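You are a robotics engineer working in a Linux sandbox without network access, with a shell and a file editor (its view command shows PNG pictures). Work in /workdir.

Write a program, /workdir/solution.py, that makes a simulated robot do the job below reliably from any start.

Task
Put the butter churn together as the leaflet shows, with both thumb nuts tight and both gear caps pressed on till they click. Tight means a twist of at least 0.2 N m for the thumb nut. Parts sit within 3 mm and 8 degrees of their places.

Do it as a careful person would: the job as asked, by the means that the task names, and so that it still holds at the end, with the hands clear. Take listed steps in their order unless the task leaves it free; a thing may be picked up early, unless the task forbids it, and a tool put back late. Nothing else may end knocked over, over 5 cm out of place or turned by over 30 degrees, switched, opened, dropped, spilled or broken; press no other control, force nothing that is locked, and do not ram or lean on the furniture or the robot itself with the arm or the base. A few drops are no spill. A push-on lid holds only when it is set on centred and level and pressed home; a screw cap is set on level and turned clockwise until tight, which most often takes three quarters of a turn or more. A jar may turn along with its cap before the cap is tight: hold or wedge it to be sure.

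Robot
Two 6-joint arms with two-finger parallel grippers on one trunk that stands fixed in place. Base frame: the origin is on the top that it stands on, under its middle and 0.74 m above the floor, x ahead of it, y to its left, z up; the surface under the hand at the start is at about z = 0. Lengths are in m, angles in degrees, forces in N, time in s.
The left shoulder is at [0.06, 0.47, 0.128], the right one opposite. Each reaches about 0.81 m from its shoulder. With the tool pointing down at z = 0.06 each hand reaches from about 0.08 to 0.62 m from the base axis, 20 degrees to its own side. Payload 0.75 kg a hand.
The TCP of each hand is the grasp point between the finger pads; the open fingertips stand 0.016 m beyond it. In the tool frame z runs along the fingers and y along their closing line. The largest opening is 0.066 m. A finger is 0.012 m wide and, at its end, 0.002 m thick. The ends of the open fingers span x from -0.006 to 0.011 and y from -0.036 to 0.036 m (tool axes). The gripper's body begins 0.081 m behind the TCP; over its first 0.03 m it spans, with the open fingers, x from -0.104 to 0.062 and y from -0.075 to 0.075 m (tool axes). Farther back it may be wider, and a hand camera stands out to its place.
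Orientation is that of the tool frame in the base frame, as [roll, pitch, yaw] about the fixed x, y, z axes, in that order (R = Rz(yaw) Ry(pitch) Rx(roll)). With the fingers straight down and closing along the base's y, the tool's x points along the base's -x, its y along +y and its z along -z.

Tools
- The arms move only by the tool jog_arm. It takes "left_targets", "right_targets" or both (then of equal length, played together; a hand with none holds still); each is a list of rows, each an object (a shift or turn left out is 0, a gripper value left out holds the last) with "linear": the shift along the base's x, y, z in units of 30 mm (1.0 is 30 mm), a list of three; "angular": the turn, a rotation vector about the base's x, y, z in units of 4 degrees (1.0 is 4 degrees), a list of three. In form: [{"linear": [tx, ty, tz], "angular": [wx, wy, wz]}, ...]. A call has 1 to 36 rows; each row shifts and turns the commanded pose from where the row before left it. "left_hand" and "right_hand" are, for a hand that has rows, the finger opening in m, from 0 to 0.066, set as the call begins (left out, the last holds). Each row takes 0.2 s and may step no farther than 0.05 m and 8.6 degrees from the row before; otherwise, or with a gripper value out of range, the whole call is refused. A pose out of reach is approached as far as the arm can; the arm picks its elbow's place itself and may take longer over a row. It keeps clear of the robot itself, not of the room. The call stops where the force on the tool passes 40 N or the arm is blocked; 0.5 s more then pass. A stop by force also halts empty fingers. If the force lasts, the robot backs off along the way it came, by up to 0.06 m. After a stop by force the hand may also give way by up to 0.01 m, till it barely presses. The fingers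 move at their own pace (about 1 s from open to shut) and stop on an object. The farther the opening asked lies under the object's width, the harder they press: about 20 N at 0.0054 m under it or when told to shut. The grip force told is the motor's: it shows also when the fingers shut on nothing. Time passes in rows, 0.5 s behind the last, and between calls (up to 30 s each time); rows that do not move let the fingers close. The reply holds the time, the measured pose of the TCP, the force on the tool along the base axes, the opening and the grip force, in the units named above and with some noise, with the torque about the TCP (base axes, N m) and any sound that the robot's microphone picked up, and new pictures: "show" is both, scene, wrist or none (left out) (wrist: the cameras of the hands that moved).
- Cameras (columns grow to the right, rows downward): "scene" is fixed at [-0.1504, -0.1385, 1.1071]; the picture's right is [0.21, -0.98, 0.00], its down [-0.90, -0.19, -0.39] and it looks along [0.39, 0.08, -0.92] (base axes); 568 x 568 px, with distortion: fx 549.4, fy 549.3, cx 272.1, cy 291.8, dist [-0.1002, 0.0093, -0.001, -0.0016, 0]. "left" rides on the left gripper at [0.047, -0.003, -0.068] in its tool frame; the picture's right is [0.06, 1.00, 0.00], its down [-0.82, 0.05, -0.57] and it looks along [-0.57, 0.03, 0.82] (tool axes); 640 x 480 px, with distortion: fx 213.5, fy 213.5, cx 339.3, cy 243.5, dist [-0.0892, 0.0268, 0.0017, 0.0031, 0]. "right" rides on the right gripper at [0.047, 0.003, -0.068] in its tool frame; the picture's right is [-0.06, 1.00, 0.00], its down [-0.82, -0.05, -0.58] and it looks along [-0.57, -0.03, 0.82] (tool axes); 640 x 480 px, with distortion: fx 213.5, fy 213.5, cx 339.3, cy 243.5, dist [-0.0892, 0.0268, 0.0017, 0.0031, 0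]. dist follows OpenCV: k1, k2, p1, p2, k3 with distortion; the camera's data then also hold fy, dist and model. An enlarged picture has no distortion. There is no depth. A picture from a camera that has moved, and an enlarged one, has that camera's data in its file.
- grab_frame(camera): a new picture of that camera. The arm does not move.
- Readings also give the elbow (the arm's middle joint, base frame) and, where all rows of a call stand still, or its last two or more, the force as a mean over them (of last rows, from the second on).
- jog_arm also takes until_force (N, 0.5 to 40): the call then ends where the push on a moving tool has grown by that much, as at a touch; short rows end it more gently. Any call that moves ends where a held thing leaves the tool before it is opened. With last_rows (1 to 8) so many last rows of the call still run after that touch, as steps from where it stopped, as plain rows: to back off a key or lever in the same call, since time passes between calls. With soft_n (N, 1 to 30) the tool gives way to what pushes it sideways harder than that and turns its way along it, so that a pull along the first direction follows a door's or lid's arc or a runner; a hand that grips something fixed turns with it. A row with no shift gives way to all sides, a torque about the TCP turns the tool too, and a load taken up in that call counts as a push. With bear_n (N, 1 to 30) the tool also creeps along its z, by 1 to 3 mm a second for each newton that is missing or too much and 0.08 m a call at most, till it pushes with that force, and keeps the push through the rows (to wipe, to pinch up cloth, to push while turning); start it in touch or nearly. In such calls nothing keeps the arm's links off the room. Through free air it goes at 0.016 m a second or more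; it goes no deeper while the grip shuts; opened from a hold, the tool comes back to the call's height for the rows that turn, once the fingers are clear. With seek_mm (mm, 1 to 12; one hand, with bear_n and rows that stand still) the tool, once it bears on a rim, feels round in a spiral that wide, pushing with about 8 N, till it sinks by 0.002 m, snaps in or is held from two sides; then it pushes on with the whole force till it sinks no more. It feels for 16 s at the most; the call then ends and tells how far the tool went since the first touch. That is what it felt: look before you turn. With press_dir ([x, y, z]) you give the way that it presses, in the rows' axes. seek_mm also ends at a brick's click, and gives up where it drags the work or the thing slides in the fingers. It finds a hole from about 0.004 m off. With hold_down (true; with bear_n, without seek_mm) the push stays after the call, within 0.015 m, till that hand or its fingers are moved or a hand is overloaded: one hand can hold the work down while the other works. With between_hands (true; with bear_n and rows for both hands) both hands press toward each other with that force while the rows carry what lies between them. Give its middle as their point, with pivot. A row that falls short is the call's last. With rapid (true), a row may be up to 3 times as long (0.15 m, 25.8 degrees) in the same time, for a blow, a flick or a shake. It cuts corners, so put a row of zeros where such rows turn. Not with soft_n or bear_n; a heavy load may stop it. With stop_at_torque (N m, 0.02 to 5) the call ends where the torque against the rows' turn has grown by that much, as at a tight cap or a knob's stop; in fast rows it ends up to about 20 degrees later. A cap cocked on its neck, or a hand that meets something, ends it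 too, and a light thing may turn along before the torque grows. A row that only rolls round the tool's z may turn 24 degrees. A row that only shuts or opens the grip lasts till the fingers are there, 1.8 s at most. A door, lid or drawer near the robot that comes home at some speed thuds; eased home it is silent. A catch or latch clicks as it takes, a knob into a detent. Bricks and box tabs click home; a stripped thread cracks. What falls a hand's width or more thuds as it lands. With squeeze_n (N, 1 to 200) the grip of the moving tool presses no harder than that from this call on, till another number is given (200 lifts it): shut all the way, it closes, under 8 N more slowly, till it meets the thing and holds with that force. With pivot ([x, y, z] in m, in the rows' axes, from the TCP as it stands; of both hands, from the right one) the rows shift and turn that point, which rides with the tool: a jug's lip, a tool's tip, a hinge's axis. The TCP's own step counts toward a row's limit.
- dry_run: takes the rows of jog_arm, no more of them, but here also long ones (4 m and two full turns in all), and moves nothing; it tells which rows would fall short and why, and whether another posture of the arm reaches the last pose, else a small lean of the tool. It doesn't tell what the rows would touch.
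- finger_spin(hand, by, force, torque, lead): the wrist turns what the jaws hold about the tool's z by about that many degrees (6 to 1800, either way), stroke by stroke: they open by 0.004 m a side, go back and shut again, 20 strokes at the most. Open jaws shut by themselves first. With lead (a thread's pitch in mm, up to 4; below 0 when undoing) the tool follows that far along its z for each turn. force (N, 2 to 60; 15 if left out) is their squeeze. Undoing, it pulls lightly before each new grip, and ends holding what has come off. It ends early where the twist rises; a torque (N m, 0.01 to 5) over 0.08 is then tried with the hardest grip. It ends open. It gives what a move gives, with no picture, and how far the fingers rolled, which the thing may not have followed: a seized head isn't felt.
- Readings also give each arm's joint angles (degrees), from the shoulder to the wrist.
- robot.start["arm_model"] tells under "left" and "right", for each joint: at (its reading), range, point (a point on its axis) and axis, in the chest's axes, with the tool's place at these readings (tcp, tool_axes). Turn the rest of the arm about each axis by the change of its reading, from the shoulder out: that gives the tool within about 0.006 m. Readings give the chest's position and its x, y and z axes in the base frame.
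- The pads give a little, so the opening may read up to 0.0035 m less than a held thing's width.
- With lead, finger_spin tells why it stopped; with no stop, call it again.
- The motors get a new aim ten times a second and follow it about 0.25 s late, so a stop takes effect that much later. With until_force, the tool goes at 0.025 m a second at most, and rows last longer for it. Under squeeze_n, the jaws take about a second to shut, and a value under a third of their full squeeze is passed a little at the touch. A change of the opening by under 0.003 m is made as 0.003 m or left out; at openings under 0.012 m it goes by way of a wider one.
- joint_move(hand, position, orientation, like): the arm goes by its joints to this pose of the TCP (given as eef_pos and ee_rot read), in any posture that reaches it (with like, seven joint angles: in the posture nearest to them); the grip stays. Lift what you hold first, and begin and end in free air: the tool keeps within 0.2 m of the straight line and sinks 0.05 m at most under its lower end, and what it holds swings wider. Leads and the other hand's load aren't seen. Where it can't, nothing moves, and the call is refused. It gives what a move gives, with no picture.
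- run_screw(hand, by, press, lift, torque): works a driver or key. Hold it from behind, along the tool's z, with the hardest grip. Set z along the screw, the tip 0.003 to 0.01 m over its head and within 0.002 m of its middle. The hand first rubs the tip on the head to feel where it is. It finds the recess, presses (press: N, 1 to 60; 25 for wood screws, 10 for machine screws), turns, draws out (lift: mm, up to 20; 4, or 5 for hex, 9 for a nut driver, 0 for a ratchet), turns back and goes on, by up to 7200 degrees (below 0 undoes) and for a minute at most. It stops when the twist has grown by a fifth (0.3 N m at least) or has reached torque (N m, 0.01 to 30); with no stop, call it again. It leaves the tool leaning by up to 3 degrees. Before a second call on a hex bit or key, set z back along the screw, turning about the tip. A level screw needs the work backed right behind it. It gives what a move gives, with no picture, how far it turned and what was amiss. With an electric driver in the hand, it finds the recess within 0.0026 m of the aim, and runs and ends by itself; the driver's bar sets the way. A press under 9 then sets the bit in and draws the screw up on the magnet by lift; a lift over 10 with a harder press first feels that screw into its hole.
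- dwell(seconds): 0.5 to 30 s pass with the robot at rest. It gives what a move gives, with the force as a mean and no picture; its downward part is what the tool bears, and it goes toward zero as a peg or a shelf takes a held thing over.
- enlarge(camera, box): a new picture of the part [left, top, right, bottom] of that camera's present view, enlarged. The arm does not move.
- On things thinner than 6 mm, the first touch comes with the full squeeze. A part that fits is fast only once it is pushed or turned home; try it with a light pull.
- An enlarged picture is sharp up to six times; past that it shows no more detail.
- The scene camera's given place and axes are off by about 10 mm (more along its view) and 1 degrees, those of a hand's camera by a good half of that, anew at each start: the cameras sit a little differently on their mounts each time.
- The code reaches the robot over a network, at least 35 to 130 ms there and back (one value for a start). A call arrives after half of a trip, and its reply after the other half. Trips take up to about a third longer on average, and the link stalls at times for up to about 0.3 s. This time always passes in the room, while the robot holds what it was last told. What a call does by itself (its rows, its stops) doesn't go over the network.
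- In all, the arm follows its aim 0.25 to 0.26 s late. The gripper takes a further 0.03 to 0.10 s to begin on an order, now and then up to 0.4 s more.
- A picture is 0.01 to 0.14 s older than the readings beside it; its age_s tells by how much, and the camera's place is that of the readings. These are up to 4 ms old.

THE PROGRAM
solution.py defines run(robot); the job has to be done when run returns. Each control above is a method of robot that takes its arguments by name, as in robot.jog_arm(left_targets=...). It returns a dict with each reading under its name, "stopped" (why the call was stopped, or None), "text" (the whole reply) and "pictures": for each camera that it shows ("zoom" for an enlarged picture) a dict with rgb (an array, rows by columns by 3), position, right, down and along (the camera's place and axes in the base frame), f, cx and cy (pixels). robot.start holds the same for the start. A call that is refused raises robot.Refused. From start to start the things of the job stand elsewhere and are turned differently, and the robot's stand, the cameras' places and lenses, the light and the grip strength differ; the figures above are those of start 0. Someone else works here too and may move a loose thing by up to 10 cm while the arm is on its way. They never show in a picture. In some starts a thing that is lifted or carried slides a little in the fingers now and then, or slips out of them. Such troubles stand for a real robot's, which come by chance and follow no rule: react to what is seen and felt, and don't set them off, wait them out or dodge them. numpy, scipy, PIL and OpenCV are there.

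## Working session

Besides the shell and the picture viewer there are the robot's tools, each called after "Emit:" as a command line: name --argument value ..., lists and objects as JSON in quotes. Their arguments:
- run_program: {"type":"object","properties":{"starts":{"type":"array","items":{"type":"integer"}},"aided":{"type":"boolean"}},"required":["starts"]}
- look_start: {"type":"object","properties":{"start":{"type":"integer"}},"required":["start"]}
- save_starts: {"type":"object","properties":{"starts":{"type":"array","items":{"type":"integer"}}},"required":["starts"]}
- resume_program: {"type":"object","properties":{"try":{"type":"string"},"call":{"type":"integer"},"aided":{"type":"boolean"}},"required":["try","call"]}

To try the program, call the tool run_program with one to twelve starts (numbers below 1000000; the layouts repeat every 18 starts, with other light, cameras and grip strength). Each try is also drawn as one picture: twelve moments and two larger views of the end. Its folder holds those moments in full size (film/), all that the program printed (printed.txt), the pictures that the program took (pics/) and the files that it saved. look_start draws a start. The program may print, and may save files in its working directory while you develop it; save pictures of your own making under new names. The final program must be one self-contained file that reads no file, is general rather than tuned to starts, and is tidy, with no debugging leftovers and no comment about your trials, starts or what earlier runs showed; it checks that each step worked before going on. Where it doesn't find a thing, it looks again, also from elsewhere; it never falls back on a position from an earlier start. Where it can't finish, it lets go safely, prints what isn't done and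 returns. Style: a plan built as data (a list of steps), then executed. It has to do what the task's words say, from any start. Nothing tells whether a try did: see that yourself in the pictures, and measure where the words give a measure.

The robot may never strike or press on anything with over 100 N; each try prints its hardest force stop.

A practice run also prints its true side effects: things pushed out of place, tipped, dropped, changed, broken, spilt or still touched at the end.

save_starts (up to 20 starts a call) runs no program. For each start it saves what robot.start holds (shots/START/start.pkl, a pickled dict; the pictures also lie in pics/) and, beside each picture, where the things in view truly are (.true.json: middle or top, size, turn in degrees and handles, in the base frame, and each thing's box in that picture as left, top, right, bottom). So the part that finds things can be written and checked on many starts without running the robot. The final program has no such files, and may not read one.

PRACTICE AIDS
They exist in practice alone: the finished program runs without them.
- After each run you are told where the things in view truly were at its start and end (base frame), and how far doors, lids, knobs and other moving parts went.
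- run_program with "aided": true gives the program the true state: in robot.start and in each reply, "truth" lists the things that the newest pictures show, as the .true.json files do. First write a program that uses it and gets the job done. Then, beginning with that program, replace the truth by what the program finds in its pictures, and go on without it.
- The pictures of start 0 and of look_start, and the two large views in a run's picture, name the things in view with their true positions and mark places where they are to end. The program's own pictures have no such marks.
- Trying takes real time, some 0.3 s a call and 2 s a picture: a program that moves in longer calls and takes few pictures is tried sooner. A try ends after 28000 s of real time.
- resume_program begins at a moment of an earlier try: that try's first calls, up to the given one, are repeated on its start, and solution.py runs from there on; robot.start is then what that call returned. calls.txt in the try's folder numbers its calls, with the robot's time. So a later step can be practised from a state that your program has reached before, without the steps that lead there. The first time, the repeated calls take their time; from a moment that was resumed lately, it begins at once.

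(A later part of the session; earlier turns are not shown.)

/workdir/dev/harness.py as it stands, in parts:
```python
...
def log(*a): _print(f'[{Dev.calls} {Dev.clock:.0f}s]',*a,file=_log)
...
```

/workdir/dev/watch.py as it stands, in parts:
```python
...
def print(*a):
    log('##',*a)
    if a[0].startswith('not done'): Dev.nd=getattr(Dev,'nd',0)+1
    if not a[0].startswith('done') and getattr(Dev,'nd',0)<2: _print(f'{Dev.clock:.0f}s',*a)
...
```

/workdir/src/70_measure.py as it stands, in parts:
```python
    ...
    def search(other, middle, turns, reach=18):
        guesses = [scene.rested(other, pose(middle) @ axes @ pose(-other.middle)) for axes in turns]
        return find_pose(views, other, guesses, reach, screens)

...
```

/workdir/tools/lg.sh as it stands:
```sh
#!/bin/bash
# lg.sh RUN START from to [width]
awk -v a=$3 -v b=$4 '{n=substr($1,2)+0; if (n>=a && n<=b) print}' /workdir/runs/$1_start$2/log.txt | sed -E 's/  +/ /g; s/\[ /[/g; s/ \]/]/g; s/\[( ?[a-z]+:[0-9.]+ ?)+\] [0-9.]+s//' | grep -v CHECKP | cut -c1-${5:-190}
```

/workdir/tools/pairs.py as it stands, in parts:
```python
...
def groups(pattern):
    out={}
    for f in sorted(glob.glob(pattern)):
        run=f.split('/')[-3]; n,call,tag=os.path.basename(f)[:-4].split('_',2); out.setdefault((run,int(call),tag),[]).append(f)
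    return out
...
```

```bash
cd /workdir && cat > tools/drift.py <<'E'
import re,glob,sys,numpy as np
for pat in sys.argv[1:]:
  for d in sorted(glob.glob(f'/workdir/runs/{pat}'),key=lambda s:(s.split('/')[-1][:3],int(s.split('start')[-1]))):
    step=None;P={};nar=0;ns=0;side=None
    for l in open(d+'/log.txt'):
        m=re.search(r'STEP (\d+)',l)
        if m: step=int(m.group(1))
        if 'INSPECT' in l:
            t=re.findall(r'TRUE \[([^\]]*)\] foot \S+ yaw (\S+)',l)
            if len(t)==2: P[step]=np.r_[[float(x) for x in t[1][0].split()][:2],float(t[1][1])]
        m=re.search(r'stroke .* open (\S+)',l)
        if m: ns+=1; nar+=float(m.group(1))<22
    def df(a,b):
        if a not in P or b not in P: return '      -      '
        x=P[b]-P[a]; return '%4.0f %4.0f %4.0f°'%(x[0],x[1],(x[2]+90)%180-90)
    print(d.split('/')[-1].ljust(13),'0-5',df(0,5),'| L',df(5,6),'| R',df(7,8),'| 8-15',df(8,15),'| all',df(0,15),'strokes',ns,'squirts',nar)
E
python3 tools/drift.py '026_*' '029_*' '030_*'
```

```text
026_start1    0-5   -2   -1    1° | L    5    7   -2° | R   -1   -3   -2° | 8-15    0    0    0° | all    2    3   -2° strokes 22 squirts 0
026_start2    0-5    0    0    0° | L    0    8   -3° | R    0   -3   -1° | 8-15    1    0    0° | all    0    5   -4° strokes 24 squirts 0
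026_start3    0-5   -4   -2    3° | L   -1    4    1° | R   -7   -7   -5° | 8-15    1    1   -1° | all  -10   -4   -2° strokes 20 squirts 0
026_start4    0-5    0    0    0° | L   -2    1    1° | R   -2   -1   -1° | 8-15    0    0    0° | all   -4    0    0° strokes 20 squirts 0
026_start7    0-5    0    0    0° | L   -3    0    0° | R    1   -3    0° | 8-15    0    0    0° | all   -2   -3    0° strokes 22 squirts 0
026_start14   0-5    0    0    0° | L   35    9    3° | R   -4   -5   -3° | 8-15    0    1    0° | all   31    4    0° strokes 22 squirts 0
026_start15   0-5    0    0    0° | L    0    3    0° | R   -1   -2   -1° | 8-15    0    0    0° | all   -1    1   -1° strokes 21 squirts 0
026_start16   0-5   -1   -1    1° | L    1    4    0° | R   -2  -12   -3° | 8-15    0    2    0° | all   -2   -7   -2° strokes 23 squirts 0
029_start0    0-5   -2   -1    2° | L   -5    8   -5° | R   -2   -6   -3° | 8-15    0    0    0° | all   -9    0   -6° strokes 29 squirts 0
029_start5    0-5   -3   -1    1° | L    2    1   -1° | R    0   -1   -2° | 8-15    1   -1    0° | all    0   -2   -2° strokes 22 squirts 0
029_start6    0-5   -1    0    0° | L   -4    6    4° | R   -6   -8   -5° | 8-15    0   -1   -1° | all  -11   -3   -3° strokes 23 squirts 0
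029_start8    0-5    0    0    0° | L    5    1   -2° | R   -1   -3   -1° | 8-15    0    1    0° | all    4   -1   -3° strokes 22 squirts 0
029_start9    0-5    0    0    0° | L    7   13   -3° | R   -1   -2   -1° | 8-15    0    0    0° | all    6   10   -4° strokes 26 squirts 0
029_start10   0-5    0    0    0° | L   13    4   -3° | R    1   -2    0° | 8-15    1    1    0° | all   15    3   -2° strokes 23 squirts 0
029_start11   0-5   -2   -1    1° | L    1   12    2° | R   -1   -3   -2° | 8-15    1    0    0° | all   -1    8    1° strokes 23 squirts 1
029_start12   0-5    0    0    0° | L    2   12   -1° | R   -7   -8   -7° | 8-15    0    0    0° | all   -5    4   -8° strokes 30 squirts 0
029_start13   0-5    0    0    0° | L    0    2   -1° | R   -1   -2   -1° | 8-15    0    2    0° | all   -1    2   -2° strokes 24 squirts 0
029_start17   0-5   -1    0    0° | L   -4   11   -2° | R   -5   -4   -4° | 8-15    0    0    0° | all   -9    7   -6° strokes 25 squirts 0
030_start18   0-5   -1    0    1° | L    6   20   -7° | R   -7   -6   -7° | 8-15    0    0    0° | all   -2   14  -13° strokes 22 squirts 1
030_start19   0-5       -       | L       -       | R       -       | 8-15       -       | all       -       strokes 0 squirts 0
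030_start20   0-5   -1   -1    1° | L   -2    8    0° | R   -3   -5   -3° | 8-15    0    0    0° | all   -6    2   -2° strokes 28 squirts 1
030_start21   0-5   -1    0    1° | L    2   14    1° | R   -4   -5   -4° | 8-15    0    1    1° | all   -4    9   -2° strokes 24 squirts 2
030_start22   0-5    0    0    0° | L   -3    2    0° | R    0   -2   -1° | 8-15    0    0    0° | all   -3    0   -1° strokes 22 squirts 0
030_start23   0-5       -       | L       -       | R       -       | 8-15       -       | all       -       strokes 0 squirts 0
030_start24   0-5   -1    0    0° | L    3    3   -1° | R   -4   -4   -5° | 8-15    0   -1   -1° | all   -2   -2   -7° strokes 24 squirts 1
030_start25   0-5    0    0    0° | L  -13    3    0° | R   -1   -2   -1° | 8-15    0    0    0° | all  -14    1   -1° strokes 24 squirts 0
030_start26   0-5    0    1    0° | L    2    2   -1° | R    0   -1    0° | 8-15    0    0    0° | all    2    2   -1° strokes 22 squirts 0
030_start27   0-5    0    0    0° | L    4   22   -3° | R   -6   -3   -4° | 8-15    0    0    0° | all   -2   19   -7° strokes 24 squirts 3
```

```bash
cd /workdir && grep -n "stroke\|STEP [6789]\|settle\|pinch_nut" runs/026_start14/log.txt | cut -c1-200 | sed -n 1,42p; echo; grep -n "stroke\|STEP [6789]\|settle\|pinch_nut" runs/030_start27/log.txt | cut -c1-200 | sed -n 1,42p
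```

```text
123:[462 510s] STEP 6 tighten the left thumb nut
126:[475 525s]   fit pinch_nut thumb nut s=0.81 n=98 d= [ 1.9 -0.3  0.4 -0.   0.1  2.9] at [ 320.9 -161.2  133.5] yaw 32 tilt 0.1
127:[480 529s]   settle in 5: off [1.  0.3 0.9] F [ 0.5  0.4 -1.1] rot [ 0.3 -0.1 -0.1] open 38.8
128:[482 539s]   stroke 332 asked 0.15 stopped False spin 165 F [-1.5  0.5  0.3] T [0.0, -0.19, 0.05] open 24.8 33.2 TRUE [ 317. -161.  139.] foot 132 yaw -45 tilt 0
129:[485 544s]   fit pinch_nut thumb nut s=0.73 n=98 d= [ 0.3  0.6 -0.8  0.1  0.2 12.8] at [ 320.8 -160.4  132.7] yaw 45 tilt 0.2
130:[488 547s]   settle in 3: off [-0.2 -0.1  0.1] F [-1.6 -1.3 -0.4] rot [ 0.1 -0.   0.4] open 38.8
131:[490 556s]   stroke 332 asked 0.15 stopped False spin 166 F [-1.2 -2.1  0.2] T [0.02, -0.19, 0.05] open 24.8 32.9 TRUE [ 317. -161.  137.] foot 130 yaw -10 tilt 0
132:[493 561s]   fit pinch_nut thumb nut s=0.76 n=97 d= [ -0.    0.3  -1.1   0.1   0.1 -10.1] at [ 320.6 -160.2  131.5] yaw 35 tilt 0.1
133:[494 562s]   settle in 1: off [-0.4  0.   0.6] F [-1.3 -1.7 -0.1] rot [-0.2 -0.   0.3] open 38.8
134:[496 572s]   stroke 332 asked 0.15 stopped False spin 165 F [-2.9 -3.5  0.7] T [0.04, -0.13, 0.05] open 24.8 33.1 TRUE [ 317. -161.  137.] foot 130 yaw 27 tilt 0
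135:[499 577s]   fit pinch_nut thumb nut s=0.78 n=97 d= [ 0.1  0.  -0.6  0.1  0.1  6.5] at [ 320.7 -160.2  130.9] yaw 41 tilt 0.1
136:[503 581s]   settle in 4: off [-0.4  0.4  0.4] F [ 0.3 -0.4  0.4] rot [-0.   0.   0.6] open 38.8
137:[505 590s]   stroke 331 asked 0.15 stopped False spin 166 F [ 1.4 -0.4 -0.1] T [-0.02, -0.13, 0.08] open 24.8 32.9 TRUE [ 317. -161.  136.] foot 129 yaw 61 tilt 0
138:[508 595s]   fit pinch_nut thumb nut s=0.76 n=98 d= [-0.   0.2 -1.   0.1  0.1  4.6] at [ 320.5 -160.   130. ] yaw 46 tilt 0.1
139:[512 599s]   settle in 4: off [-0.7 -0.2 -0.8] F [-1.2 -1.7 -2. ] rot [-0.2  0.1  0.1] open 38.8
140:[514 608s]   stroke 331 asked 0.15 stopped False spin 166 F [-2.4 -1.9  0.2] T [0.07, 0.02, 0.07] open 24.8 32.8 TRUE [ 317. -161.  135.] foot 128 yaw 98 tilt 0
141:[517 614s]   fit pinch_nut thumb nut s=0.75 n=97 d= [-0.1  0.2 -0.9  0.1  0.1 -7.9] at [ 320.3 -160.   129.1] yaw 38 tilt 0.1
142:[522 618s]   settle in 5: off [-0.8  0.5 -0.8] F [ 0.2 -0.8  0.3] rot [-0.2  0.4  0.3] open 38.8
143:[524 627s]   stroke 332 asked 0.15 stopped False spin 166 F [0.2 0.3 0. ] T [-0.01, -0.17, 0.06] open 24.8 33.1 TRUE [ 317. -161.  134.] foot 127 yaw 134 tilt 0
144:[527 632s]   fit pinch_nut thumb nut s=0.07 n=93 d= [  6.7 -10.2  -0.7   0.1   0.   -0.6] at [ 331.8 -163.9  128.4] yaw 38 tilt 0.1
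146:[529 635s] STEP 6 tighten the left thumb nut
153:[549 665s]   fit pinch_nut thumb nut s=0.75 n=98 d= [ 1.9 -0.5  0.2 -0.   0.1 -0. ] at [ 353.7 -152.7  127.9] yaw 18 tilt 0.1
154:[554 669s]   settle in 5: off [0.5 0.6 0.2] F [2.  2.2 0.3] rot [ 0.1 -0.   0.2] open 38.8
155:[556 676s]   stroke 331 asked 0.15 stopped True spin 24 F [1.3 0.7 1.9] T [-0.21, 0.03, -0.23] open 24.8 32.5 TRUE [ 349. -153.  133.] foot 126 yaw 165 tilt 0
156:[559 680s]   fit pinch_nut thumb nut s=0.74 n=97 d= [-1.2  0.4 -0.7 -0.   0.1 11.8] at [ 352.4 -152.8  127.2] yaw 30 tilt 0.1
157:[560 681s]   settle in 1: off [0.3 0.3 0.6] F [ 0.2 -0.3 -0.7] rot [ 2.  -0.2  0.3] open 38.8
158:[562 687s]   stroke 36 asked 0.28 stopped True spin -147 F [ 0.4  0.7 -0.8] T [-0.03, -0.09, -0.09] open 24.8 32.9 TRUE [ 349. -153.  133.] foot 126 yaw 158 tilt 0
159:[565 689s]   fit pinch_nut thumb nut s=0.73 n=97 d= [-0.1  0.1  0.1  0.   0.1 -7.2] at [ 352.3 -152.7  127.3] yaw 23 tilt 0.1
160:[566 691s]   settle in 1: off [0.5 0.6 0.7] F [ 0.6 -0.2 -0.2] rot [ 1.9 -0.2  0.5] open 38.8
161:[568 697s]   stroke 36 asked 0.28 stopped True spin -146 F [-0.1 -0.2  1.4] T [-0.09, -0.06, -0.08] open 24.8 33.0 TRUE [ 349. -153.  133.] foot 126 yaw 157 tilt 0
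162:[569 700s]   stroke 24 asked None stopped False spin -123 F [2.6 1.7 0.4] T [-0.1, 0.04, 0.12] open 25.2 33.6 TRUE [ 349. -153.  133.] foot 126 yaw 151 tilt 0
169:[576 706s] STEP 7 set the other thumb nut onto the right post
187:[633 776s] STEP 8 tighten the right thumb nut
190:[644 789s]   fit pinch_nut thumb nut s=0.77 n=98 d= [-0.1 -1.8 -0.2  0.1  0.1 -0. ] at [ 359.9 -309.   132.9] yaw 92 tilt 0.1
191:[648 793s]   settle in 4: off [-0.3  0.2 -0.7] F [-0.9  0.3 -0.7] rot [0.1 0.1 0.2] open 38.8
192:[650 802s]   stroke 332 asked 0.15 stopped False spin 166 F [ 0.9  0.3 -0.6] T [-0.04, -0.13, 0.02] open 24.8 33.3 TRUE [ 358. -310.  138.] foot 131 yaw -70 tilt 0
193:[653 807s]   fit pinch_nut thumb nut s=0.75 n=97 d= [ -0.3  -1.5  -0.6   0.1   0.1 -11.5] at [ 361.5 -309.3  132.2] yaw 80 tilt 0.2
194:[654 808s]   settle in 1: off [-0.2  0.8 -0.6] F [-1.  -0.3 -0.3] rot [ 0.1 -0.5  0.3] open 38.8
195:[656 818s]   stroke 331 asked 0.15 stopped False spin 165 F [ 0.6 -0.2 -1.3] T [-0.06, -0.14, 0.02] open 24.8 33.0 TRUE [ 357. -311.  137.] foot 130 yaw -34 tilt 0
196:[659 823s]   fit pinch_nut thumb nut s=0.76 n=97 d= [-0.9  0.6 -0.6  0.1  0.   5.9] at [ 360.8 -310.1  131.6] yaw 86 tilt 0.1
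197:[663 827s]   settle in 4: off [ 0.9 -2.1  0.5] F [-2.  -0.3  0.1] rot [-0.3 -0.3  0.1] open 38.8
198:[665 836s]   stroke 331 asked 0.15 stopped False spin 165 F [0.9 1.8 0.7] T [-0.02, -0.19, 0.09] open 24.8 32.9 TRUE [ 357. -312.  136.] foot 129 yaw 2 tilt 0

123:[470 587s] STEP 6 tighten the left thumb nut
129:[488 620s]   fit pinch_nut thumb nut s=0.68 n=100 d= [-1.4  0.1 -0.2 -0.1 -0.2 -0.1] at [320.6  34.8 133.4] yaw 121 tilt 0.3
130:[494 625s]   settle in 6: off [ 0.2  0.1 -1. ] F [-0.3 -2.   1.6] rot [ 0.1  0.1 -0.2] open 37.9
131:[496 635s]   stroke 331 asked 0.15 stopped False spin 165 F [-0.9  0.5  3.9] T [0.05, -0.03, 0.02] open 24.8 33.4 TRUE [318.  38. 138.] foot 131 yaw -118 tilt 0
132:[500 640s]   fit pinch_nut thumb nut s=0.69 n=98 d= [-0.1 -0.1 -0.8 -0.1 -0.2  0.3] at [320.7  34.7 132.5] yaw 122 tilt 0.2
133:[502 642s]   settle in 2: off [0.6 0.2 0.5] F [0.1 1.6 1.2] rot [0.  0.  0.3] open 38.9
134:[504 651s]   stroke 332 asked 0.15 stopped False spin 165 F [-0.6  1.1  1.6] T [0.12, 0.01, 0.0] open 25.3 33.2 TRUE [318.  38. 137.] foot 130 yaw -87 tilt 0
135:[508 657s]   fit pinch_nut thumb nut s=0.69 n=98 d= [ 0.2 -0.1 -1.  -0.1 -0.1  2.5] at [320.7  34.9 131.5] yaw 124 tilt 0.1
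136:[514 663s]   settle in 6: off [0.  0.2 2.2] F [-0.8  1.9 -1.3] rot [-0.  -0.2 -0. ] open 38.2
137:[516 672s]   stroke 331 asked 0.15 stopped False spin 165 F [0.5 1.2 0.3] T [-0.11, 0.06, 0.04] open 25.6 33.3 TRUE [319.  38. 136.] foot 129 yaw -55 tilt 0
138:[520 678s]   fit pinch_nut thumb nut s=0.69 n=100 d= [-0.4 -0.7 -0.9 -0.1 -0.1  0.2] at [321.4  35.  130.7] yaw 124 tilt 0.2
139:[529 686s]   settle in 9: off [0.8 0.2 2.5] F [ 0.   1.3 -0.7] rot [-0.1 -0.1  0. ] open 38.7
140:[531 695s]   stroke 330 asked 0.15 stopped False spin 165 F [ 0.9 -1.   2.2] T [-0.02, 0.18, 0.09] open 26.0 33.2 TRUE [319.  38. 135.] foot 128 yaw -24 tilt 0
141:[535 701s]   fit pinch_nut thumb nut s=0.66 n=100 d= [-0.1 -0.1 -0.8 -0.1 -0.1  1.4] at [321.6  34.9 129.9] yaw 126 tilt 0.1
142:[544 708s]   settle in 9: off [ 1.7 -0.9 -1.9] F [-0.3  0.5 -0.5] rot [-0.1 -0.1 -0.1] open 38.9
143:[546 718s]   stroke 331 asked 0.15 stopped False spin 166 F [ 0.3  0.7 -0.2] T [-0.03, 0.06, 0.05] open 25.5 32.8 TRUE [320.  39. 134.] foot 127 yaw 4 tilt 0
144:[550 724s]   fit pinch_nut thumb nut s=0.70 n=98 d= [-0.3 -2.  -1.2 -0.1 -0.1 -1.7] at [323.3  35.8 128.6] yaw 124 tilt 0.1
145:[555 728s]   settle in 5: off [0.2 0.  1.2] F [-0.3  0.8 -0.5] rot [-0.2 -0.1 -0.2] open 38.5
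146:[557 738s]   stroke 331 asked 0.15 stopped False spin 166 F [ 1.8 -1.1 -0.8] T [0.0, 0.05, 0.05] open 24.9 33.4 TRUE [323.  39. 134.] foot 127 yaw 33 tilt 0
147:[561 744s]   fit pinch_nut thumb nut s=0.63 n=101 d= [-1.  -1.8 -0.7 -0.1 -0.1 -1.6] at [325.4  36.  127.9] yaw 122 tilt 0.2
148:[566 748s]   settle in 5: off [-0.1  0.2 -0.4] F [-0.9  0.3 -0.1] rot [-0.2  0.  -0. ] open 38.9
149:[568 755s]   stroke 331 asked 0.15 stopped True spin 38 F [-1.4  1.3 -0.7] T [-0.1, 0.07, -0.24] open 24.8 33.3 TRUE [323.  39. 133.] foot 126 yaw -168 tilt 0
150:[572 760s]   fit pinch_nut thumb nut s=0.64 n=99 d= [ 0.1 -0.1 -0.4 -0.1 -0.1 -5.8] at [325.4  36.1 127.6] yaw 117 tilt 0.2
151:[581 768s]   settle in 9: off [ 1.2 -1.4  4.1] F [-0.1  0.5 -0.7] rot [-0.6 -0.3 -0. ] open 38.9
153:[583 776s]   stroke 36 asked 0.28 stopped False spin -136 F [-0.2 -1.4 -0.1] T [-0.01, 0.02, -0.02] open 0.0 26.2 TRUE [322.  47. 133.] foot 126 yaw -172 tilt 0
154:[587 780s]   fit pinch_nut thumb nut s=0.68 n=98 d= [ 6.6 -2.8 -0.2 -0.   0.  10.9] at [325.   43.3 127.4] yaw 127 tilt 0.1
155:[596 788s]   settle in 9: off [0.7 0.7 1.1] F [ 0.1  0.3 -0.1] rot [-0.2 -0.1 -0.1] open 37.9
156:[598 790s]   stroke 331 asked 0.15 stopped True spin -163 F [ 1.2 -0.7  0.1] T [-0.01, 0.18, -0.02] open 25.3 32.2 TRUE [322.  47. 133.] foot 126 yaw -175 tilt 0
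157:[602 793s]   fit pinch_nut thumb nut s=0.65 n=98 d= [ 0.2  0.1 -0.1 -0.1 -0.1 11.9] at [324.8  43.4 127.2] yaw 139 tilt 0.1
158:[605 796s]   settle in 3: off [-0.9 -0.2 -0.9] F [-0.3  1.6  0.4] rot [0.1 0.1 0.2] open 38.2
159:[607 799s]   stroke 36 asked 0.28 stopped True spin -165 F [-0.2 -0.1  0.2] T [0.01, 0.05, -0.14] open 25.0 32.9 TRUE [322.  47. 133.] foot 126 yaw -177 tilt 0
160:[611 802s]   fit pinch_nut thumb nut s=0.65 n=100 d= [ 0.1 -0.2  0.3 -0.1 -0.1 -2. ] at [324.8  43.6 127.5] yaw 137 tilt 0.1
161:[614 805s]   settle in 3: off [ 0.1 -0.3  0.2] F [-2.1  1.4  0. ] rot [0.1 0.1 0.1] open 38.9
162:[616 808s]   stroke 36 asked 0.27 stopped True spin -165 F [ 0.7 -1.8  1. ] T [0.03, 0.06, -0.16] open 24.9 33.0 TRUE [322.  47. 133.] foot 126 yaw -178 tilt 0
163:[620 810s]   fit pinch_nut thumb nut s=0.65 n=100 d= [-0.1 -0.1 -0.1 -0.2 -0.1 -0.5] at [325.   43.6 127.4] yaw 137 tilt 0.2
164:[629 818s]   settle in 9: off [0.6 0.3 1.2] F [-0.8  1.3 -1.9] rot [ 0.1  0.  -0. ] open 38.9
165:[631 825s]   stroke 36 asked None stopped False spin -130 F [-0.6 -4.4  2.3] T [0.17, -0.12, 0.02] open 5.8 0.8 TRUE [323.  54. 133.] foot 126 yaw -179 tilt 0
166:[635 828s]   fit pinch_nut thumb nut s=0.68 n=97 d= [ 4.6 -6.1 -0.3 -0.1  0.  -0.6] at [325.7  51.2 127.1] yaw 136 tilt 0.1
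167:[639 832s]   settle in 4: off [0.1 0.7 0. ] F [-0.5 -0.5 -0.9] rot [0.  0.2 0.4] open 37.9
168:[641 838s]   stroke 36 asked None stopped False spin -129 F [-1.5 -0.8 -0.9] T [-0.14, -0.17, 0.32] open 24.4 32.5 TRUE [325.  60. 133.] foot 126 yaw 176 tilt 0
174:[648 844s] STEP 7 set the other thumb nut onto the right post
192:[755 929s] STEP 8 tighten the right thumb nut
```

```bash
cd /workdir && python3 - <<'E'
import re,glob,numpy as np
rows=[]
for d in sorted(glob.glob('runs/029_*')+glob.glob('runs/030_*')):
    last=None
    for l in open(d+'/log.txt'):
        m=re.search(r'settle in (\d+): off \[([^\]]*)\]',l)
        if m: last=[int(m.group(1))]+[float(x) for x in m.group(2).split()]
        m=re.search(r'stroke (\d+) asked (\S+) stopped (\S+) spin (\S+) .* open (\S+) (\S+)',l)
        if m and last:
            rows.append([d[5:8]=='030',*last,float(m.group(1)),m.group(3)=='True',float(m.group(5)),m.group(2)=='None']); 
            if float(m.group(5))<22: print(d,last,m.groups())
r=np.array(rows,float)
for k in (0,1):
    q=r[r[:,0]==k]; print(k,len(q),'n calls',np.bincount(q[:,1].astype(int)),'z pct',np.percentile(q[:,4],[0,1,5,25,50,75,95,99,100]),'xy',np.percentile(np.hypot(q[:,2],q[:,3]),[50,90,99,100]))
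E
grep -h "stroke\|settle" runs/029_start12/log.txt | cut -c1-170 | head -64
```

```text
runs/029_start11 [7, 1.0, -0.8, 2.3] ('36', 'None', 'False', '-136', '0.0', '26.2')
runs/030_start18 [9, 0.1, 0.2, -0.6] ('36', 'None', 'False', '-130', '14.0', '32.8')
runs/030_start20 [9, 0.8, 0.1, 1.8] ('36', 'None', 'False', '-140', '0.0', '17.4')
runs/030_start21 [3, 0.0, -0.9, 0.3] ('36', '0.28', 'False', '-131', '14.0', '32.2')
runs/030_start21 [9, 0.8, 0.3, 1.1] ('36', 'None', 'False', '-129', '0.0', '23.6')
runs/030_start24 [9, 2.4, 1.4, 0.3] ('36', '0.28', 'False', '-130', '14.0', '32.7')
runs/030_start27 [9, 1.2, -1.4, 4.1] ('36', '0.28', 'False', '-136', '0.0', '26.2')
runs/030_start27 [9, 0.6, 0.3, 1.2] ('36', 'None', 'False', '-130', '5.8', '0.8')
runs/030_start27 [9, -0.9, -0.1, 0.7] ('36', 'None', 'False', '-129', '0.0', '25.6')
0 247 n calls [ 0 54 31 27 41 24 16 15  6 33] z pct [-3.1   -2.2   -1.    -0.4    0.1    0.5    1.3    2.116  3.6  ] xy [0.72111026 1.26404778 2.27176463 2.41867732]
1 190 n calls [ 0  6  8 30 38 28 22 13  9 36] z pct [-2.4   -1.811 -1.255 -0.5    0.05   0.6    1.855  2.233  4.1  ] xy [0.70355339 1.22065556 1.85266814 2.7784888 ]
[497 541s]   settle in 9: off [0.4 0.5 0.4] F [-0.4  0.9  0.1] rot [-0.   0.1 -0. ] open 38.0
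[499 550s]   stroke 331 asked 0.15 stopped False spin 166 F [ 0.4 -0.7  4.4] T [0.0, -0.08, 0.08] open 25.6 25.1 TRUE [268.  88. 138.] foot 131 yaw 178 tilt 0
[508 560s]   settle in 6: off [ 0.6  0.3 -0.1] F [-1.2 -0.6 -1.4] rot [ 0.2  0.1 -0. ] open 38.8
[510 569s]   stroke 331 asked 0.15 stopped False spin 165 F [-0.3  0.1 -0.7] T [0.05, -0.08, 0.05] open 24.9 24.4 TRUE [271.  91. 137.] foot 130 yaw -153 tilt 0
[522 581s]   settle in 9: off [ 0.9 -0.4  1.4] F [ 1.  -0.5 -0.2] rot [-0.2 -0.1 -0.1] open 39.0
[524 591s]   stroke 331 asked 0.15 stopped False spin 165 F [-0.3  0.9  0. ] T [0.04, 0.02, 0.05] open 24.9 25.4 TRUE [270.  91. 136.] foot 129 yaw -119 tilt 0
[530 599s]   settle in 3: off [ 0.2 -0.6 -0.4] F [ 0.8 -1.5  0.2] rot [-0.1 -0.1  0.5] open 39.0
[532 608s]   stroke 331 asked 0.15 stopped False spin 166 F [0.5 0.5 0.1] T [0.11, -0.11, 0.04] open 25.1 25.2 TRUE [273.  94. 135.] foot 128 yaw -83 tilt 0
[538 615s]   settle in 3: off [ 0.3 -0.2 -0.4] F [-0.6 -0.6 -0.6] rot [0.2 0.1 0.4] open 38.0
[540 624s]   stroke 331 asked 0.15 stopped False spin 166 F [-2.3  0.9 -0.4] T [0.09, -0.11, 0.03] open 24.9 24.7 TRUE [273.  95. 134.] foot 127 yaw -47 tilt 0
[552 636s]   settle in 9: off [0.4 1.5 1. ] F [-0.5  0.3  0.3] rot [ 0.2 -0.1  0.1] open 39.0
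[554 648s]   stroke 331 asked 0.15 stopped False spin 165 F [-0.1  1.1  3. ] T [0.11, -0.1, 0.06] open 25.1 25.0 TRUE [272.  97. 134.] foot 127 yaw -10 tilt 0
[566 660s]   settle in 9: off [ 0.3 -0.1  1.8] F [-0.1 -0.2 -0.4] rot [-0.2  0.  -0.1] open 38.0
[568 668s]   stroke 330 asked 0.15 stopped True spin 55 F [ 1.6 -1.5  2. ] T [0.13, 0.14, -0.21] open 24.9 24.9 TRUE [271.  99. 133.] foot 126 yaw 136 tilt 0
[578 677s]   settle in 7: off [0.5 0.4 1.2] F [-0.5  0.9 -0.9] rot [-0.3 -0.2 -0. ] open 39.0
[580 684s]   stroke 36 asked 0.28 stopped True spin -149 F [-0.6 -0.2  1.4] T [0.07, 0.05, -0.05] open 25.1 25.3 TRUE [271.  99. 133.] foot 126 yaw 128 tilt 0
[587 689s]   settle in 4: off [0.3 0.5 0.1] F [0.6 0.1 0. ] rot [0.1 0.1 0.4] open 38.0
[589 694s]   stroke 36 asked 0.28 stopped True spin -148 F [-1.1  0.5 -3.3] T [-0.11, -0.03, -0.07] open 25.1 24.9 TRUE [271.  99. 133.] foot 126 yaw 126 tilt 0
[593 697s]   settle in 1: off [ 0.1  0.1 -0.2] F [ 0.3 -1.   0.4] rot [-0.   0.1  0.3] open 39.0
[595 703s]   stroke 36 asked None stopped False spin -131 F [-1.1 -1.8  0.3] T [0.03, 0.0, 0.29] open 25.8 25.2 TRUE [271. 100. 133.] foot 126 yaw 123 tilt 0
[600 707s]   settle in 2: off [ 0.2 -0.5 -0.6] F [ 1.2 -1.5 -0.2] rot [0.  0.  0.8] open 38.8
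[602 713s]   stroke 36 asked None stopped False spin -131 F [-0.3 -2.  -0.2] T [-0.14, -0.14, 0.36] open 25.8 25.1 TRUE [271. 100. 133.] foot 126 yaw 121 tilt 0
[749 900s]   settle in 5: off [-0.1  0.9  0. ] F [ 0.4  1.  -1.5] rot [0.2 0.1 0.3] open 38.0
[751 909s]   stroke 332 asked 0.15 stopped False spin 166 F [1.3 1.5 1.5] T [-0.07, 0.04, -0.01] open 25.1 24.7 TRUE [268. -57. 139.] foot 132 yaw -178 tilt 0
[761 919s]   settle in 7: off [-0.7  0.6 -0.8] F [-0.1 -0.6 -1.8] rot [-0. -0. -0.] open 38.0
[763 929s]   stroke 331 asked 0.15 stopped False spin 165 F [-1.8 -2.  -0.1] T [-0.05, 0.01, 0.04] open 25.8 24.8 TRUE [265. -57. 139.] foot 132 yaw -149 tilt 0
[772 938s]   settle in 6: off [-0.2 -0.5  0.4] F [-0.2 -1.5 -0.2] rot [-0.1 -0.1 -0.4] open 39.0
[774 948s]   stroke 331 asked 0.15 stopped False spin 165 F [1.2 0.7 0.3] T [-0.09, -0.06, 0.05] open 26.0 25.3 TRUE [265. -57. 137.] foot 130 yaw -119 tilt 0
[782 957s]   settle in 5: off [-0.4  0.3  0.7] F [1.5 2.1 0.3] rot [ 0.2 -0.1  0. ] open 38.0
[784 966s]   stroke 331 asked 0.15 stopped False spin 166 F [-0.5 -0.9  5.7] T [-0.12, 0.08, 0.09] open 25.6 25.2 TRUE [265. -57. 136.] foot 129 yaw -90 tilt 0
[789 973s]   settle in 2: off [0.8 0.3 0.5] F [ 0.8  0.8 -0.3] rot [ 0.  -0.2  0.6] open 38.8
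[791 982s]   stroke 332 asked 0.15 stopped False spin 165 F [ 0.7 -0.9  3.7] T [-0.06, 0.04, 0.04] open 24.9 25.0 TRUE [265. -57. 135.] foot 128 yaw -62 tilt 0
[795 988s]   settle in 1: off [-0.1  0.1 -0.4] F [-0.4 -1.9 -0.3] rot [-0.2  0.1  0.5] open 39.0
[797 996s]   stroke 332 asked 0.15 stopped False spin 165 F [1.7 1.7 3.3] T [-0.09, 0.17, 0.08] open 25.1 25.3 TRUE [265. -57. 134.] foot 127 yaw -31 tilt 0
[809 1009s]   settle in 9: off [-0.3 -0.1  1.6] F [-0.1  1.4  0.5] rot [ 0.2 -0.1  0.1] open 38.0
[811 1018s]   stroke 331 asked 0.15 stopped False spin 166 F [2.3 3.5 1.3] T [-0.05, 0.1, 0.04] open 25.1 25.2 TRUE [265. -58. 133.] foot 126 yaw 5 tilt 0
[823 1030s]   settle in 9: off [-0.7 -1.3 -2.4] F [0.8 0.2 0.1] rot [-0.7  0.3 -0. ] open 39.0
[825 1035s]   stroke 331 asked 0.15 stopped True spin -39 F [ 0.5 -0.5 -0.1] T [0.08, -0.01, -0.15] open 24.9 25.2 TRUE [265. -58. 133.] foot 126 yaw -111 tilt 0
[833 1042s]   settle in 5: off [-0.  -0.9 -0. ] F [-0.1 -0.8 -0.5] rot [-0.2  0.1  0.2] open 39.0
[835 1052s]   stroke 36 asked 0.28 stopped False spin -131 F [ 1.1  0.4 -0.4] T [0.09, -0.08, 0.35] open 25.1 24.6 TRUE [265. -58. 133.] foot 126 yaw -125 tilt 0
[843 1059s]   settle in 5: off [ 0.1 -1.   0.5] F [-0.5  0.4  0.3] rot [-0.3 -0.2  0. ] open 39.0
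[845 1061s]   stroke 332 asked 0.15 stopped True spin -165 F [1.3 0.6 0.2] T [0.13, -0.01, -0.12] open 25.1 24.7 TRUE [265. -58. 133.] foot 126 yaw -127 tilt 0
[849 1064s]   settle in 1: off [ 0.5 -0.6  0.5] F [0.8 1.7 1.7] rot [-0.  -0.1  0. ] open 39.0
[851 1067s]   stroke 36 asked 0.28 stopped True spin -163 F [0.  0.  0.3] T [0.05, -0.05, -0.06] open 25.1 25.3 TRUE [265. -58. 133.] foot 126 yaw -127 tilt 0
[855 1070s]   settle in 1: off [ 1.  -0.1  0.3] F [1.4 1.6 0.8] rot [ 0.  -0.3  0.3] open 38.0
[857 1073s]   stroke 36 asked 0.27 stopped True spin -162 F [-0.1  0.2 -0.5] T [0.06, 0.02, -0.1] open 25.1 25.0 TRUE [265. -58. 133.] foot 126 yaw -127 tilt 0
[862 1077s]   settle in 2: off [ 0.6  0.1 -0.1] F [0.4 0.2 0.4] rot [ 0.1 -0.3 -0. ] open 38.0
[864 1082s]   stroke 36 asked None stopped False spin -131 F [2.5 2.5 0.8] T [0.05, -0.12, 0.23] open 24.1 25.5 TRUE [262. -60. 133.] foot 126 yaw -129 tilt 0
[871 1088s]   settle in 4: off [ 0.  -0.5 -0.3] F [-0.7 -0.4 -1.4] rot [-0.1  0.1 -0. ] open 38.2
[873 1094s]   stroke 36 asked None stopped False spin -130 F [ 0.4 -1.2 -0.8] T [0.13, -0.05, 0.2] open 24.3 25.2 TRUE [256. -61. 133.] foot 126 yaw -132 tilt 0
[932 1188s]   settle in 4: off [ 0.2 -0.3  1.2] F [-0.8 -0.2 -0.2] rot [ 0.2 -0.1 -0.1] open 38.0
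[934 1190s]   stroke 331 asked 0.15 stopped True spin -160 F [1.  2.  0.9] T [0.04, -0.03, -0.22] open 25.1 24.8 TRUE [256. -61. 133.] foot 126 yaw -132 tilt 0
[941 1196s]   settle in 4: off [0.7 0.5 0.6] F [-1.  -0.6  0.6] rot [ 0.5 -0.2  0. ] open 38.0
[943 1200s]   stroke 36 asked 0.28 stopped True spin -156 F [ 0.2  0.1 -0.2] T [-0.09, 0.0, -0.11] open 25.1 25.0 TRUE [256. -61. 133.] foot 126 yaw -132 tilt 0
[948 1204s]   settle in 2: off [ 0.7 -0.2  0.5] F [-1.6  0.2  0.3] rot [ 0.2 -0.1  0.4] open 38.0
[950 1209s]   stroke 36 asked 0.28 stopped True spin -157 F [0.1 0.9 1.6] T [-0.09, 0.01, -0.1] open 25.1 25.4 TRUE [256. -61. 133.] foot 126 yaw -133 tilt 0
[955 1212s]   settle in 2: off [ 0.6 -0.6  0.4] F [-0.1 -0.4  0.4] rot [-0.1 -0.1  0.5] open 38.0
[957 1218s]   stroke 36 asked None stopped False spin -131 F [2.5 2.1 0.2] T [0.13, -0.11, 0.21] open 24.3 25.2 TRUE [255. -62. 133.] foot 126 yaw -134 tilt 0
[962 1222s]   settle in 2: off [ 0.7 -0.1 -0. ] F [-0.3  0.2 -1.4] rot [-0.3  0.1  0.7] open 38.4
[964 1228s]   stroke 36 asked None stopped False spin -130 F [3.  1.7 1. ] T [0.19, -0.06, 0.25] open 24.1 25.3 TRUE [253. -63. 133.] foot 126 yaw -136 tilt 0
```

```bash
cd /workdir && cat runs/030_start20/printed.txt | cut -c1-200; tools/lg.sh 030 20 100 420 230 | awk '!(/out of reach/ && c++>6)' | head -70
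```

```text
175s setback (slide a paddle onto the shaft): a part slipped out of the left hand
542s setback (slide a paddle onto the shaft): the paddle does not go on
548s setback (slide a paddle onto the shaft): a part slipped out of the left hand
2058s setback (set the other gear cap onto the axle): the gear cap is not on its seat
2128s setback (set the other gear cap onto the axle): the right arm was stopped: stopped in row 1 (right hand): the force on the tool passed its limit at 40 N (the readings are from after the stop); t
2192s setback (set the other gear cap onto the axle): the gear cap cannot be made out in the fingers
end 2487.5 s 1761 calls
[104 156s] loose paddle s=0.65 n=348 d= [-0.7 0.6 0.4 0.4 1.9 0.7] mid [218.6 167.5 23.7] yaw 81 tilt 0 TRUE [223. 167. 23.] foot 12 yaw 170 tilt 0 
[104 156s] WAY paddle [219. 167. 24.] left cost 19.8 jaws 40 pick az -144 slant 20 slack 41 | end az -33 slant 20 slack 15 at [325. -49. 79.] 1.2s
[110 166s] approach 13.2 in 5: off [0.6 -0.1 14.3] F [0. -1. 0.8] rot [-0.3 -0.1 -0.] open 40.0
[113 169s] sink -0.2 True in 3: off [1.3 -0.6 -0.4] F [1.7 0. 0.4] rot [0. -0.1 0.1] open 40.0 behind 1.1
[116 172s] load paddle s=0.63 n=116 d= [1.3 1.3 0. 0.3 0.2 0.2] mid [218.6 168.2 23.3] yaw -9 tilt 1 open 24.0 grip 22.1 TRUE [222. 168. 23.] foot 12 yaw 170 tilt 0 
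[118 175s] >> jog_arm stopped in row 5 (left hand): the held thing left the tool; the commanded pose is now the measured one stopped in row 5 (left hand): the held thing left the tool; the commanded pose is now the measured one
[118 175s] ## setback (slide a paddle onto the shaft): a part slipped out of the left hand
[150 216s] calib 0.87 [array([0.8, 0.2, -0.2, 0.1, 2.4, 5.1]), array([1.2, 0.1, -0.2, -1. , -1.5, -0.2])] 5s
[150 216s] fit find_stand churn s=0.48 n=1881 d= [138.7 -61.7 -0.2 -0.1 0. 17.8] at [324.2 -48.9 -0.1] yaw -79 tilt 0.1
[150 216s] things stand [324. -49. 72.] | shaft [324. -48. 91.] | lid [426. -310. 31.] | wheel [244. -249. 36.] | r cap [425. 154. 19.] | r cap [467. 360. 9.] | pacer [334. 287. 19.] | shing [364. 197. 20.] | gear [240. -499. 7.] 
[150 216s] STEP 1 slide a paddle onto the shaft
[150 216s] WAY paddle [186. 191. 7.] left cost 19.7 jaws 40 pick az 18 slant 11 slack 34 | end az 147 slant 20 slack 16 at [324. -48. 78.] 1.3s
[156 256s] loose paddle s=0.59 n=327 d= [-2.3 -1.5 -0.4 -2.2 -2.5 -0.5] mid [185.6 188.4 20.7] yaw 63 tilt 13 TRUE [189. 189. 20.] foot -5 yaw 151 tilt 14 
[157 256s] WAY paddle [186. 188. 21.] left cost 19.2 jaws 40 pick az 18 slant 8 slack 36 | end az 147 slant 20 slack 16 at [324. -48. 78.] 1.4s
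[172 273s] approach 21.7 in 14: off [-0.3 0.2 23.1] F [0.1 -1.6 0.7] rot [-0.1 0. 0.2] open 40.0
[177 278s] sink -0.2 True in 5: off [-0.2 0.9 -2.1] F [0.7 0.4 1.2] rot [0.3 0.2 0.2] open 40.0 behind 1.5
[180 280s] load paddle s=0.72 n=121 d= [0.3 0.7 0.4 -0.7 1.4 0.3] mid [185.8 189.6 21.3] yaw -27 tilt 12 open 26.0 grip 21.7 TRUE [189. 190. 21.] foot -2 yaw 152 tilt 11 
[184 292s] load paddle s=0.65 n=112 d= [-3.4 -3.5 -0.4 -9.4 8.9 0.2] mid [325.8 -55.4 195.7] yaw 102 tilt 11 open 23.2 grip 21.8 TRUE [325. -58. 195.] foot 170 yaw -79 tilt 13 
[188 295s] fit churn churn s=0.64 n=742 d= [1. 0.6 0.2 -0.1 -0.1 0.3] at [324.9 -49.7 0.1] yaw -79 tilt 0.2
[188 295s] fit fitted shaft s=0.68 n=461 d= [0. -0.1 -0. -0.1 -0.1 1.] at [324.6 -49.1 26.7] yaw -77 tilt 0.3
[190 298s] load paddle s=0.75 n=110 d= [-0.3 -0.3 -0.2 -1. 1.1 -0.3] mid [300.1 -1.3 202.3] yaw 104 tilt 2 open 23.0 grip 22.0 TRUE [301. -4. 202.] foot 188 yaw -77 tilt 3 
[191 299s] >> jog_arm None left hand out of reach, approached as far as the arm can: row 1 (row 1: the arm is stretched; short by 0.008 m and 0.0 degrees)
[192 300s] >> jog_arm None left hand out of reach, approached as far as the arm can: row 1 (row 1: the arm is stretched; short by 0.017 m and 1.0 degrees)
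[193 300s] >> jog_arm None left hand out of reach, approached as far as the arm can: row 1 (row 1: the arm is stretched; short by 0.017 m and 1.0 degrees)
[194 301s] >> jog_arm None left hand out of reach, approached as far as the arm can: row 1 (row 1: the arm is stretched; short by 0.016 m and 1.0 degrees)
[195 302s] >> jog_arm None left hand out of reach, approached as far as the arm can: row 1 (row 1: the arm is stretched; short by 0.016 m and 1.0 degrees)
[196 303s] >> jog_arm None left hand out of reach, approached as far as the arm can: row 1 (row 1: the arm is stretched; short by 0.016 m and 1.0 degrees)
[197 304s] >> jog_arm None left hand out of reach, approached as far as the arm can: row 1 (row 1: the arm is stretched; short by 0.015 m and 1.0 degrees)
[233 334s] approach 110.0 in 43: off [-7.2 14.6 107.5] F [1. -1.3 0.4] rot [-1. -0.4 -0.1] open 23.0
[241 341s] sink 102.0 False in 8: off [-6. 13. 104.4] F [1. -1.1 4.1] rot [-1.1 -0.4 0.1] open 23.0 behind 8.6
[241 341s] sink 28.0 False in 0: off [-6. 13. 104.4] F [1. -1.1 4.1] rot [-1.1 -0.4 0.1] open 23.0 behind 8.6
[242 346s] WIGGLE 7: off [-5.1 12.7 103.8] F [1.1 -1.8 5.9] rot [-1.2 -0.6 -0.1] open 23.0 behind 8.0
[243 347s] sink 28.0 False in 1: off [-4.9 12.1 103.3] F [0.4 -1.9 7.3] rot [-1.4 -0.8 0.] open 23.0 behind 10.0
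[244 352s] WIGGLE 14: off [-4.1 15.4 102.7] F [-1.5 4.1 0.2] rot [-0.9 -0.3 0.] open 23.0 behind 9.4
[246 353s] sink 28.0 False in 2: off [-3.4 13.5 103.1] F [0. 0.7 3.2] rot [-1. -0.3 0.1] open 23.0 behind 13.9
[248 354s] load paddle s=0.69 n=113 d= [-2.4 -2.2 0.7 -6. 6.7 -0.4] mid [321.8 -35.6 165.3] yaw 103 tilt 10 open 23.0 grip 21.6 TRUE [321. -38. 165.] foot 142 yaw -78 tilt 10 
[251 357s] approach 106.1 in 3: off [-5.4 15.6 103.1] F [0.2 0.3 1.5] rot [-5.7 -7.4 -0.2] open 23.0
[257 362s] sink 98.1 False in 6: off [-6.4 16.4 102.4] F [0.9 -3. 8.7] rot [-6. -7.4 -0.2] open 23.0 behind 7.8
[257 362s] sink 28.0 False in 0: off [-6.4 16.4 102.4] F [0.9 -3. 8.7] rot [-6. -7.4 -0.2] open 23.0 behind 7.8
[258 367s] WIGGLE 7: off [-6.2 16.9 102.1] F [-1.6 3.3 2.3] rot [-5.8 -6.9 -0.2] open 23.0 behind 7.6
[259 368s] sink 28.0 False in 1: off [-6.2 16.6 102.2] F [-1.5 3.8 2.3] rot [-5.8 -6.9 -0.2] open 23.0 behind 10.1
[260 372s] WIGGLE 14: off [-7. 17. 102.3] F [-1.5 3.8 2.8] rot [-5.7 -6.6 -0.5] open 23.0 behind 10.1
[260 372s] sink 28.0 False in 0: off [-7. 17. 102.3] F [-1.5 3.8 2.8] rot [-5.7 -6.6 -0.5] open 23.0 behind 10.1
[262 373s] load paddle s=0.68 n=112 d= [-0.4 -0.2 -0. -0.4 1.2 0.2] mid [318.5 -32.2 164.8] yaw 103 tilt 10 open 23.0 grip 22.4 TRUE [318. -34. 164.] foot 142 yaw -78 tilt 10 
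[265 376s] approach 105.3 in 3: off [-9.7 19.6 102.8] F [0.1 1.2 0.2] rot [-6. -6.8 -0.] open 23.0
[272 382s] sink 97.3 False in 7: off [-10. 20.4 101.4] F [1.4 -3.6 9.2] rot [-6.8 -7.3 -0.2] open 23.0 behind 8.4
[272 382s] sink 28.0 False in 0: off [-10. 20.4 101.4] F [1.4 -3.6 9.2] rot [-6.8 -7.3 -0.2] open 23.0 behind 8.4
[273 387s] WIGGLE 7: off [-10.4 20.1 101.2] F [1.4 -2. 8.] rot [-6.5 -6.9 0.] open 23.0 behind 8.2
[273 387s] sink 28.0 False in 0: off [-10.4 20.1 101.2] F [1.4 -2. 8.] rot [-6.5 -6.9 0.] open 23.0 behind 8.2
[274 391s] WIGGLE 14: off [-10.9 21. 101.3] F [-2.2 4.4 1.6] rot [-6.1 -6.6 -0.2] open 23.0 behind 8.4
[275 392s] sink 28.0 False in 1: off [-10.5 18.8 101.7] F [0.3 -0.2 7.5] rot [-6.1 -6.5 0.2] open 23.0 behind 11.0
[277 393s] load paddle s=0.67 n=113 d= [-0.2 -0.4 0.1 -0.8 0.3 -0.1] mid [316.3 -30.2 164.1] yaw 103 tilt 9 open 23.0 grip 21.8 TRUE [316. -32. 163.] foot 142 yaw -78 tilt 10 
[280 396s] approach 104.7 in 3: off [-10.3 20.3 101.7] F [1.4 -1.4 3.7] rot [-5.6 -7. 0.1] open 23.0
[283 398s] sink 96.7 False in 3: off [-10.1 20.3 101.2] F [0.3 -3.1 8.2] rot [-6.2 -7.3 0.] open 23.0 behind 4.5
[283 398s] sink 28.0 False in 0: off [-10.1 20.3 101.2] F [0.3 -3.1 8.2] rot [-6.2 -7.3 0.] open 23.0 behind 4.5
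[284 403s] WIGGLE 7: off [-10.2 23.4 96.4] F [-1.7 5.3 -2.1] rot [-5.4 -6.6 -0.3] open 23.0 behind 0.0
[289 407s] sink 28.0 False in 5: off [-9.8 21.3 96.1] F [-0.9 2.1 -0.9] rot [-4.7 -6.4 0.2] open 23.0 behind 12.8
[290 412s] WIGGLE 14: off [-9.7 21.8 93.8] F [-0.6 2.5 -0.1] rot [-4.5 -5.9 -0.3] open 23.0 behind 10.4
[291 413s] sink 28.0 False in 1: off [-8.9 20.7 97.7] F [-0.1 0.1 1.2] rot [-5.3 -6.3 -0.2] open 23.0 behind 16.1
[293 414s] load paddle s=0.69 n=112 d= [0.1 0. -0.1 0.1 -0.2 0.2] mid [315.8 -27.4 157.4] yaw 103 tilt 8 open 23.0 grip 21.4 TRUE [315. -29. 157.] foot 137 yaw -78 tilt 8 
[296 416s] approach 100.7 in 3: off [-10.6 23.3 93.1] F [0.9 -0.2 -0.8] rot [-4.2 -5.7 -0.1] open 23.0
[296 416s] sink 92.7 True in 0: off [-10.6 23.3 93.1] F [0.9 -0.2 -0.8] rot [-4.2 -5.7 -0.1] open 23.0 behind 0.0
[301 421s] sink 28.0 False in 5: off [-13. 25.1 93.3] F [-0.9 -0.9 -0.5] rot [-3.7 -5.1 0.2] open 23.0 behind 13.0
[302 425s] WIGGLE 7: off [-12. 25.3 95.2] F [0.1 0.2 -0.4] rot [-4.1 -5.3 0.1] open 23.0 behind 14.9
[302 425s] sink 28.0 False in 0: off [-12. 25.3 95.2] F [0.1 0.2 -0.4] rot [-4.1 -5.3 0.1] open 23.0 behind 14.9
[303 430s] WIGGLE 14: off [-13.1 26.2 97.5] F [-0.6 0.7 0.2] rot [-4.1 -5.1 0.1] open 23.0 behind 17.2
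[303 430s] sink 28.0 False in 0: off [-13.1 26.2 97.5] F [-0.6 0.7 0.2] rot [-4.1 -5.1 0.1] open 23.0 behind 17.2
[305 431s] load paddle s=0.70 n=110 d= [-0.9 -1. -4.4 -2.9 2.7 0.2] mid [312.5 -23.7 151.2] yaw 104 tilt 10 open 23.0 grip 22.1 TRUE [312. -26. 150.] foot 128 yaw -78 tilt 10 
[308 434s] approach 100.5 in 3: off [-16.3 25.6 93.9] F [-0.1 -1. -0.1] rot [-5.6 -8.4 0.5] open 23.0
[318 442s] sink 92.5 False in 10: off [-16.4 25.8 95.2] F [-0.4 -1. -0.5] rot [-5.7 -8.5 0.5] open 23.0 behind 12.4
```

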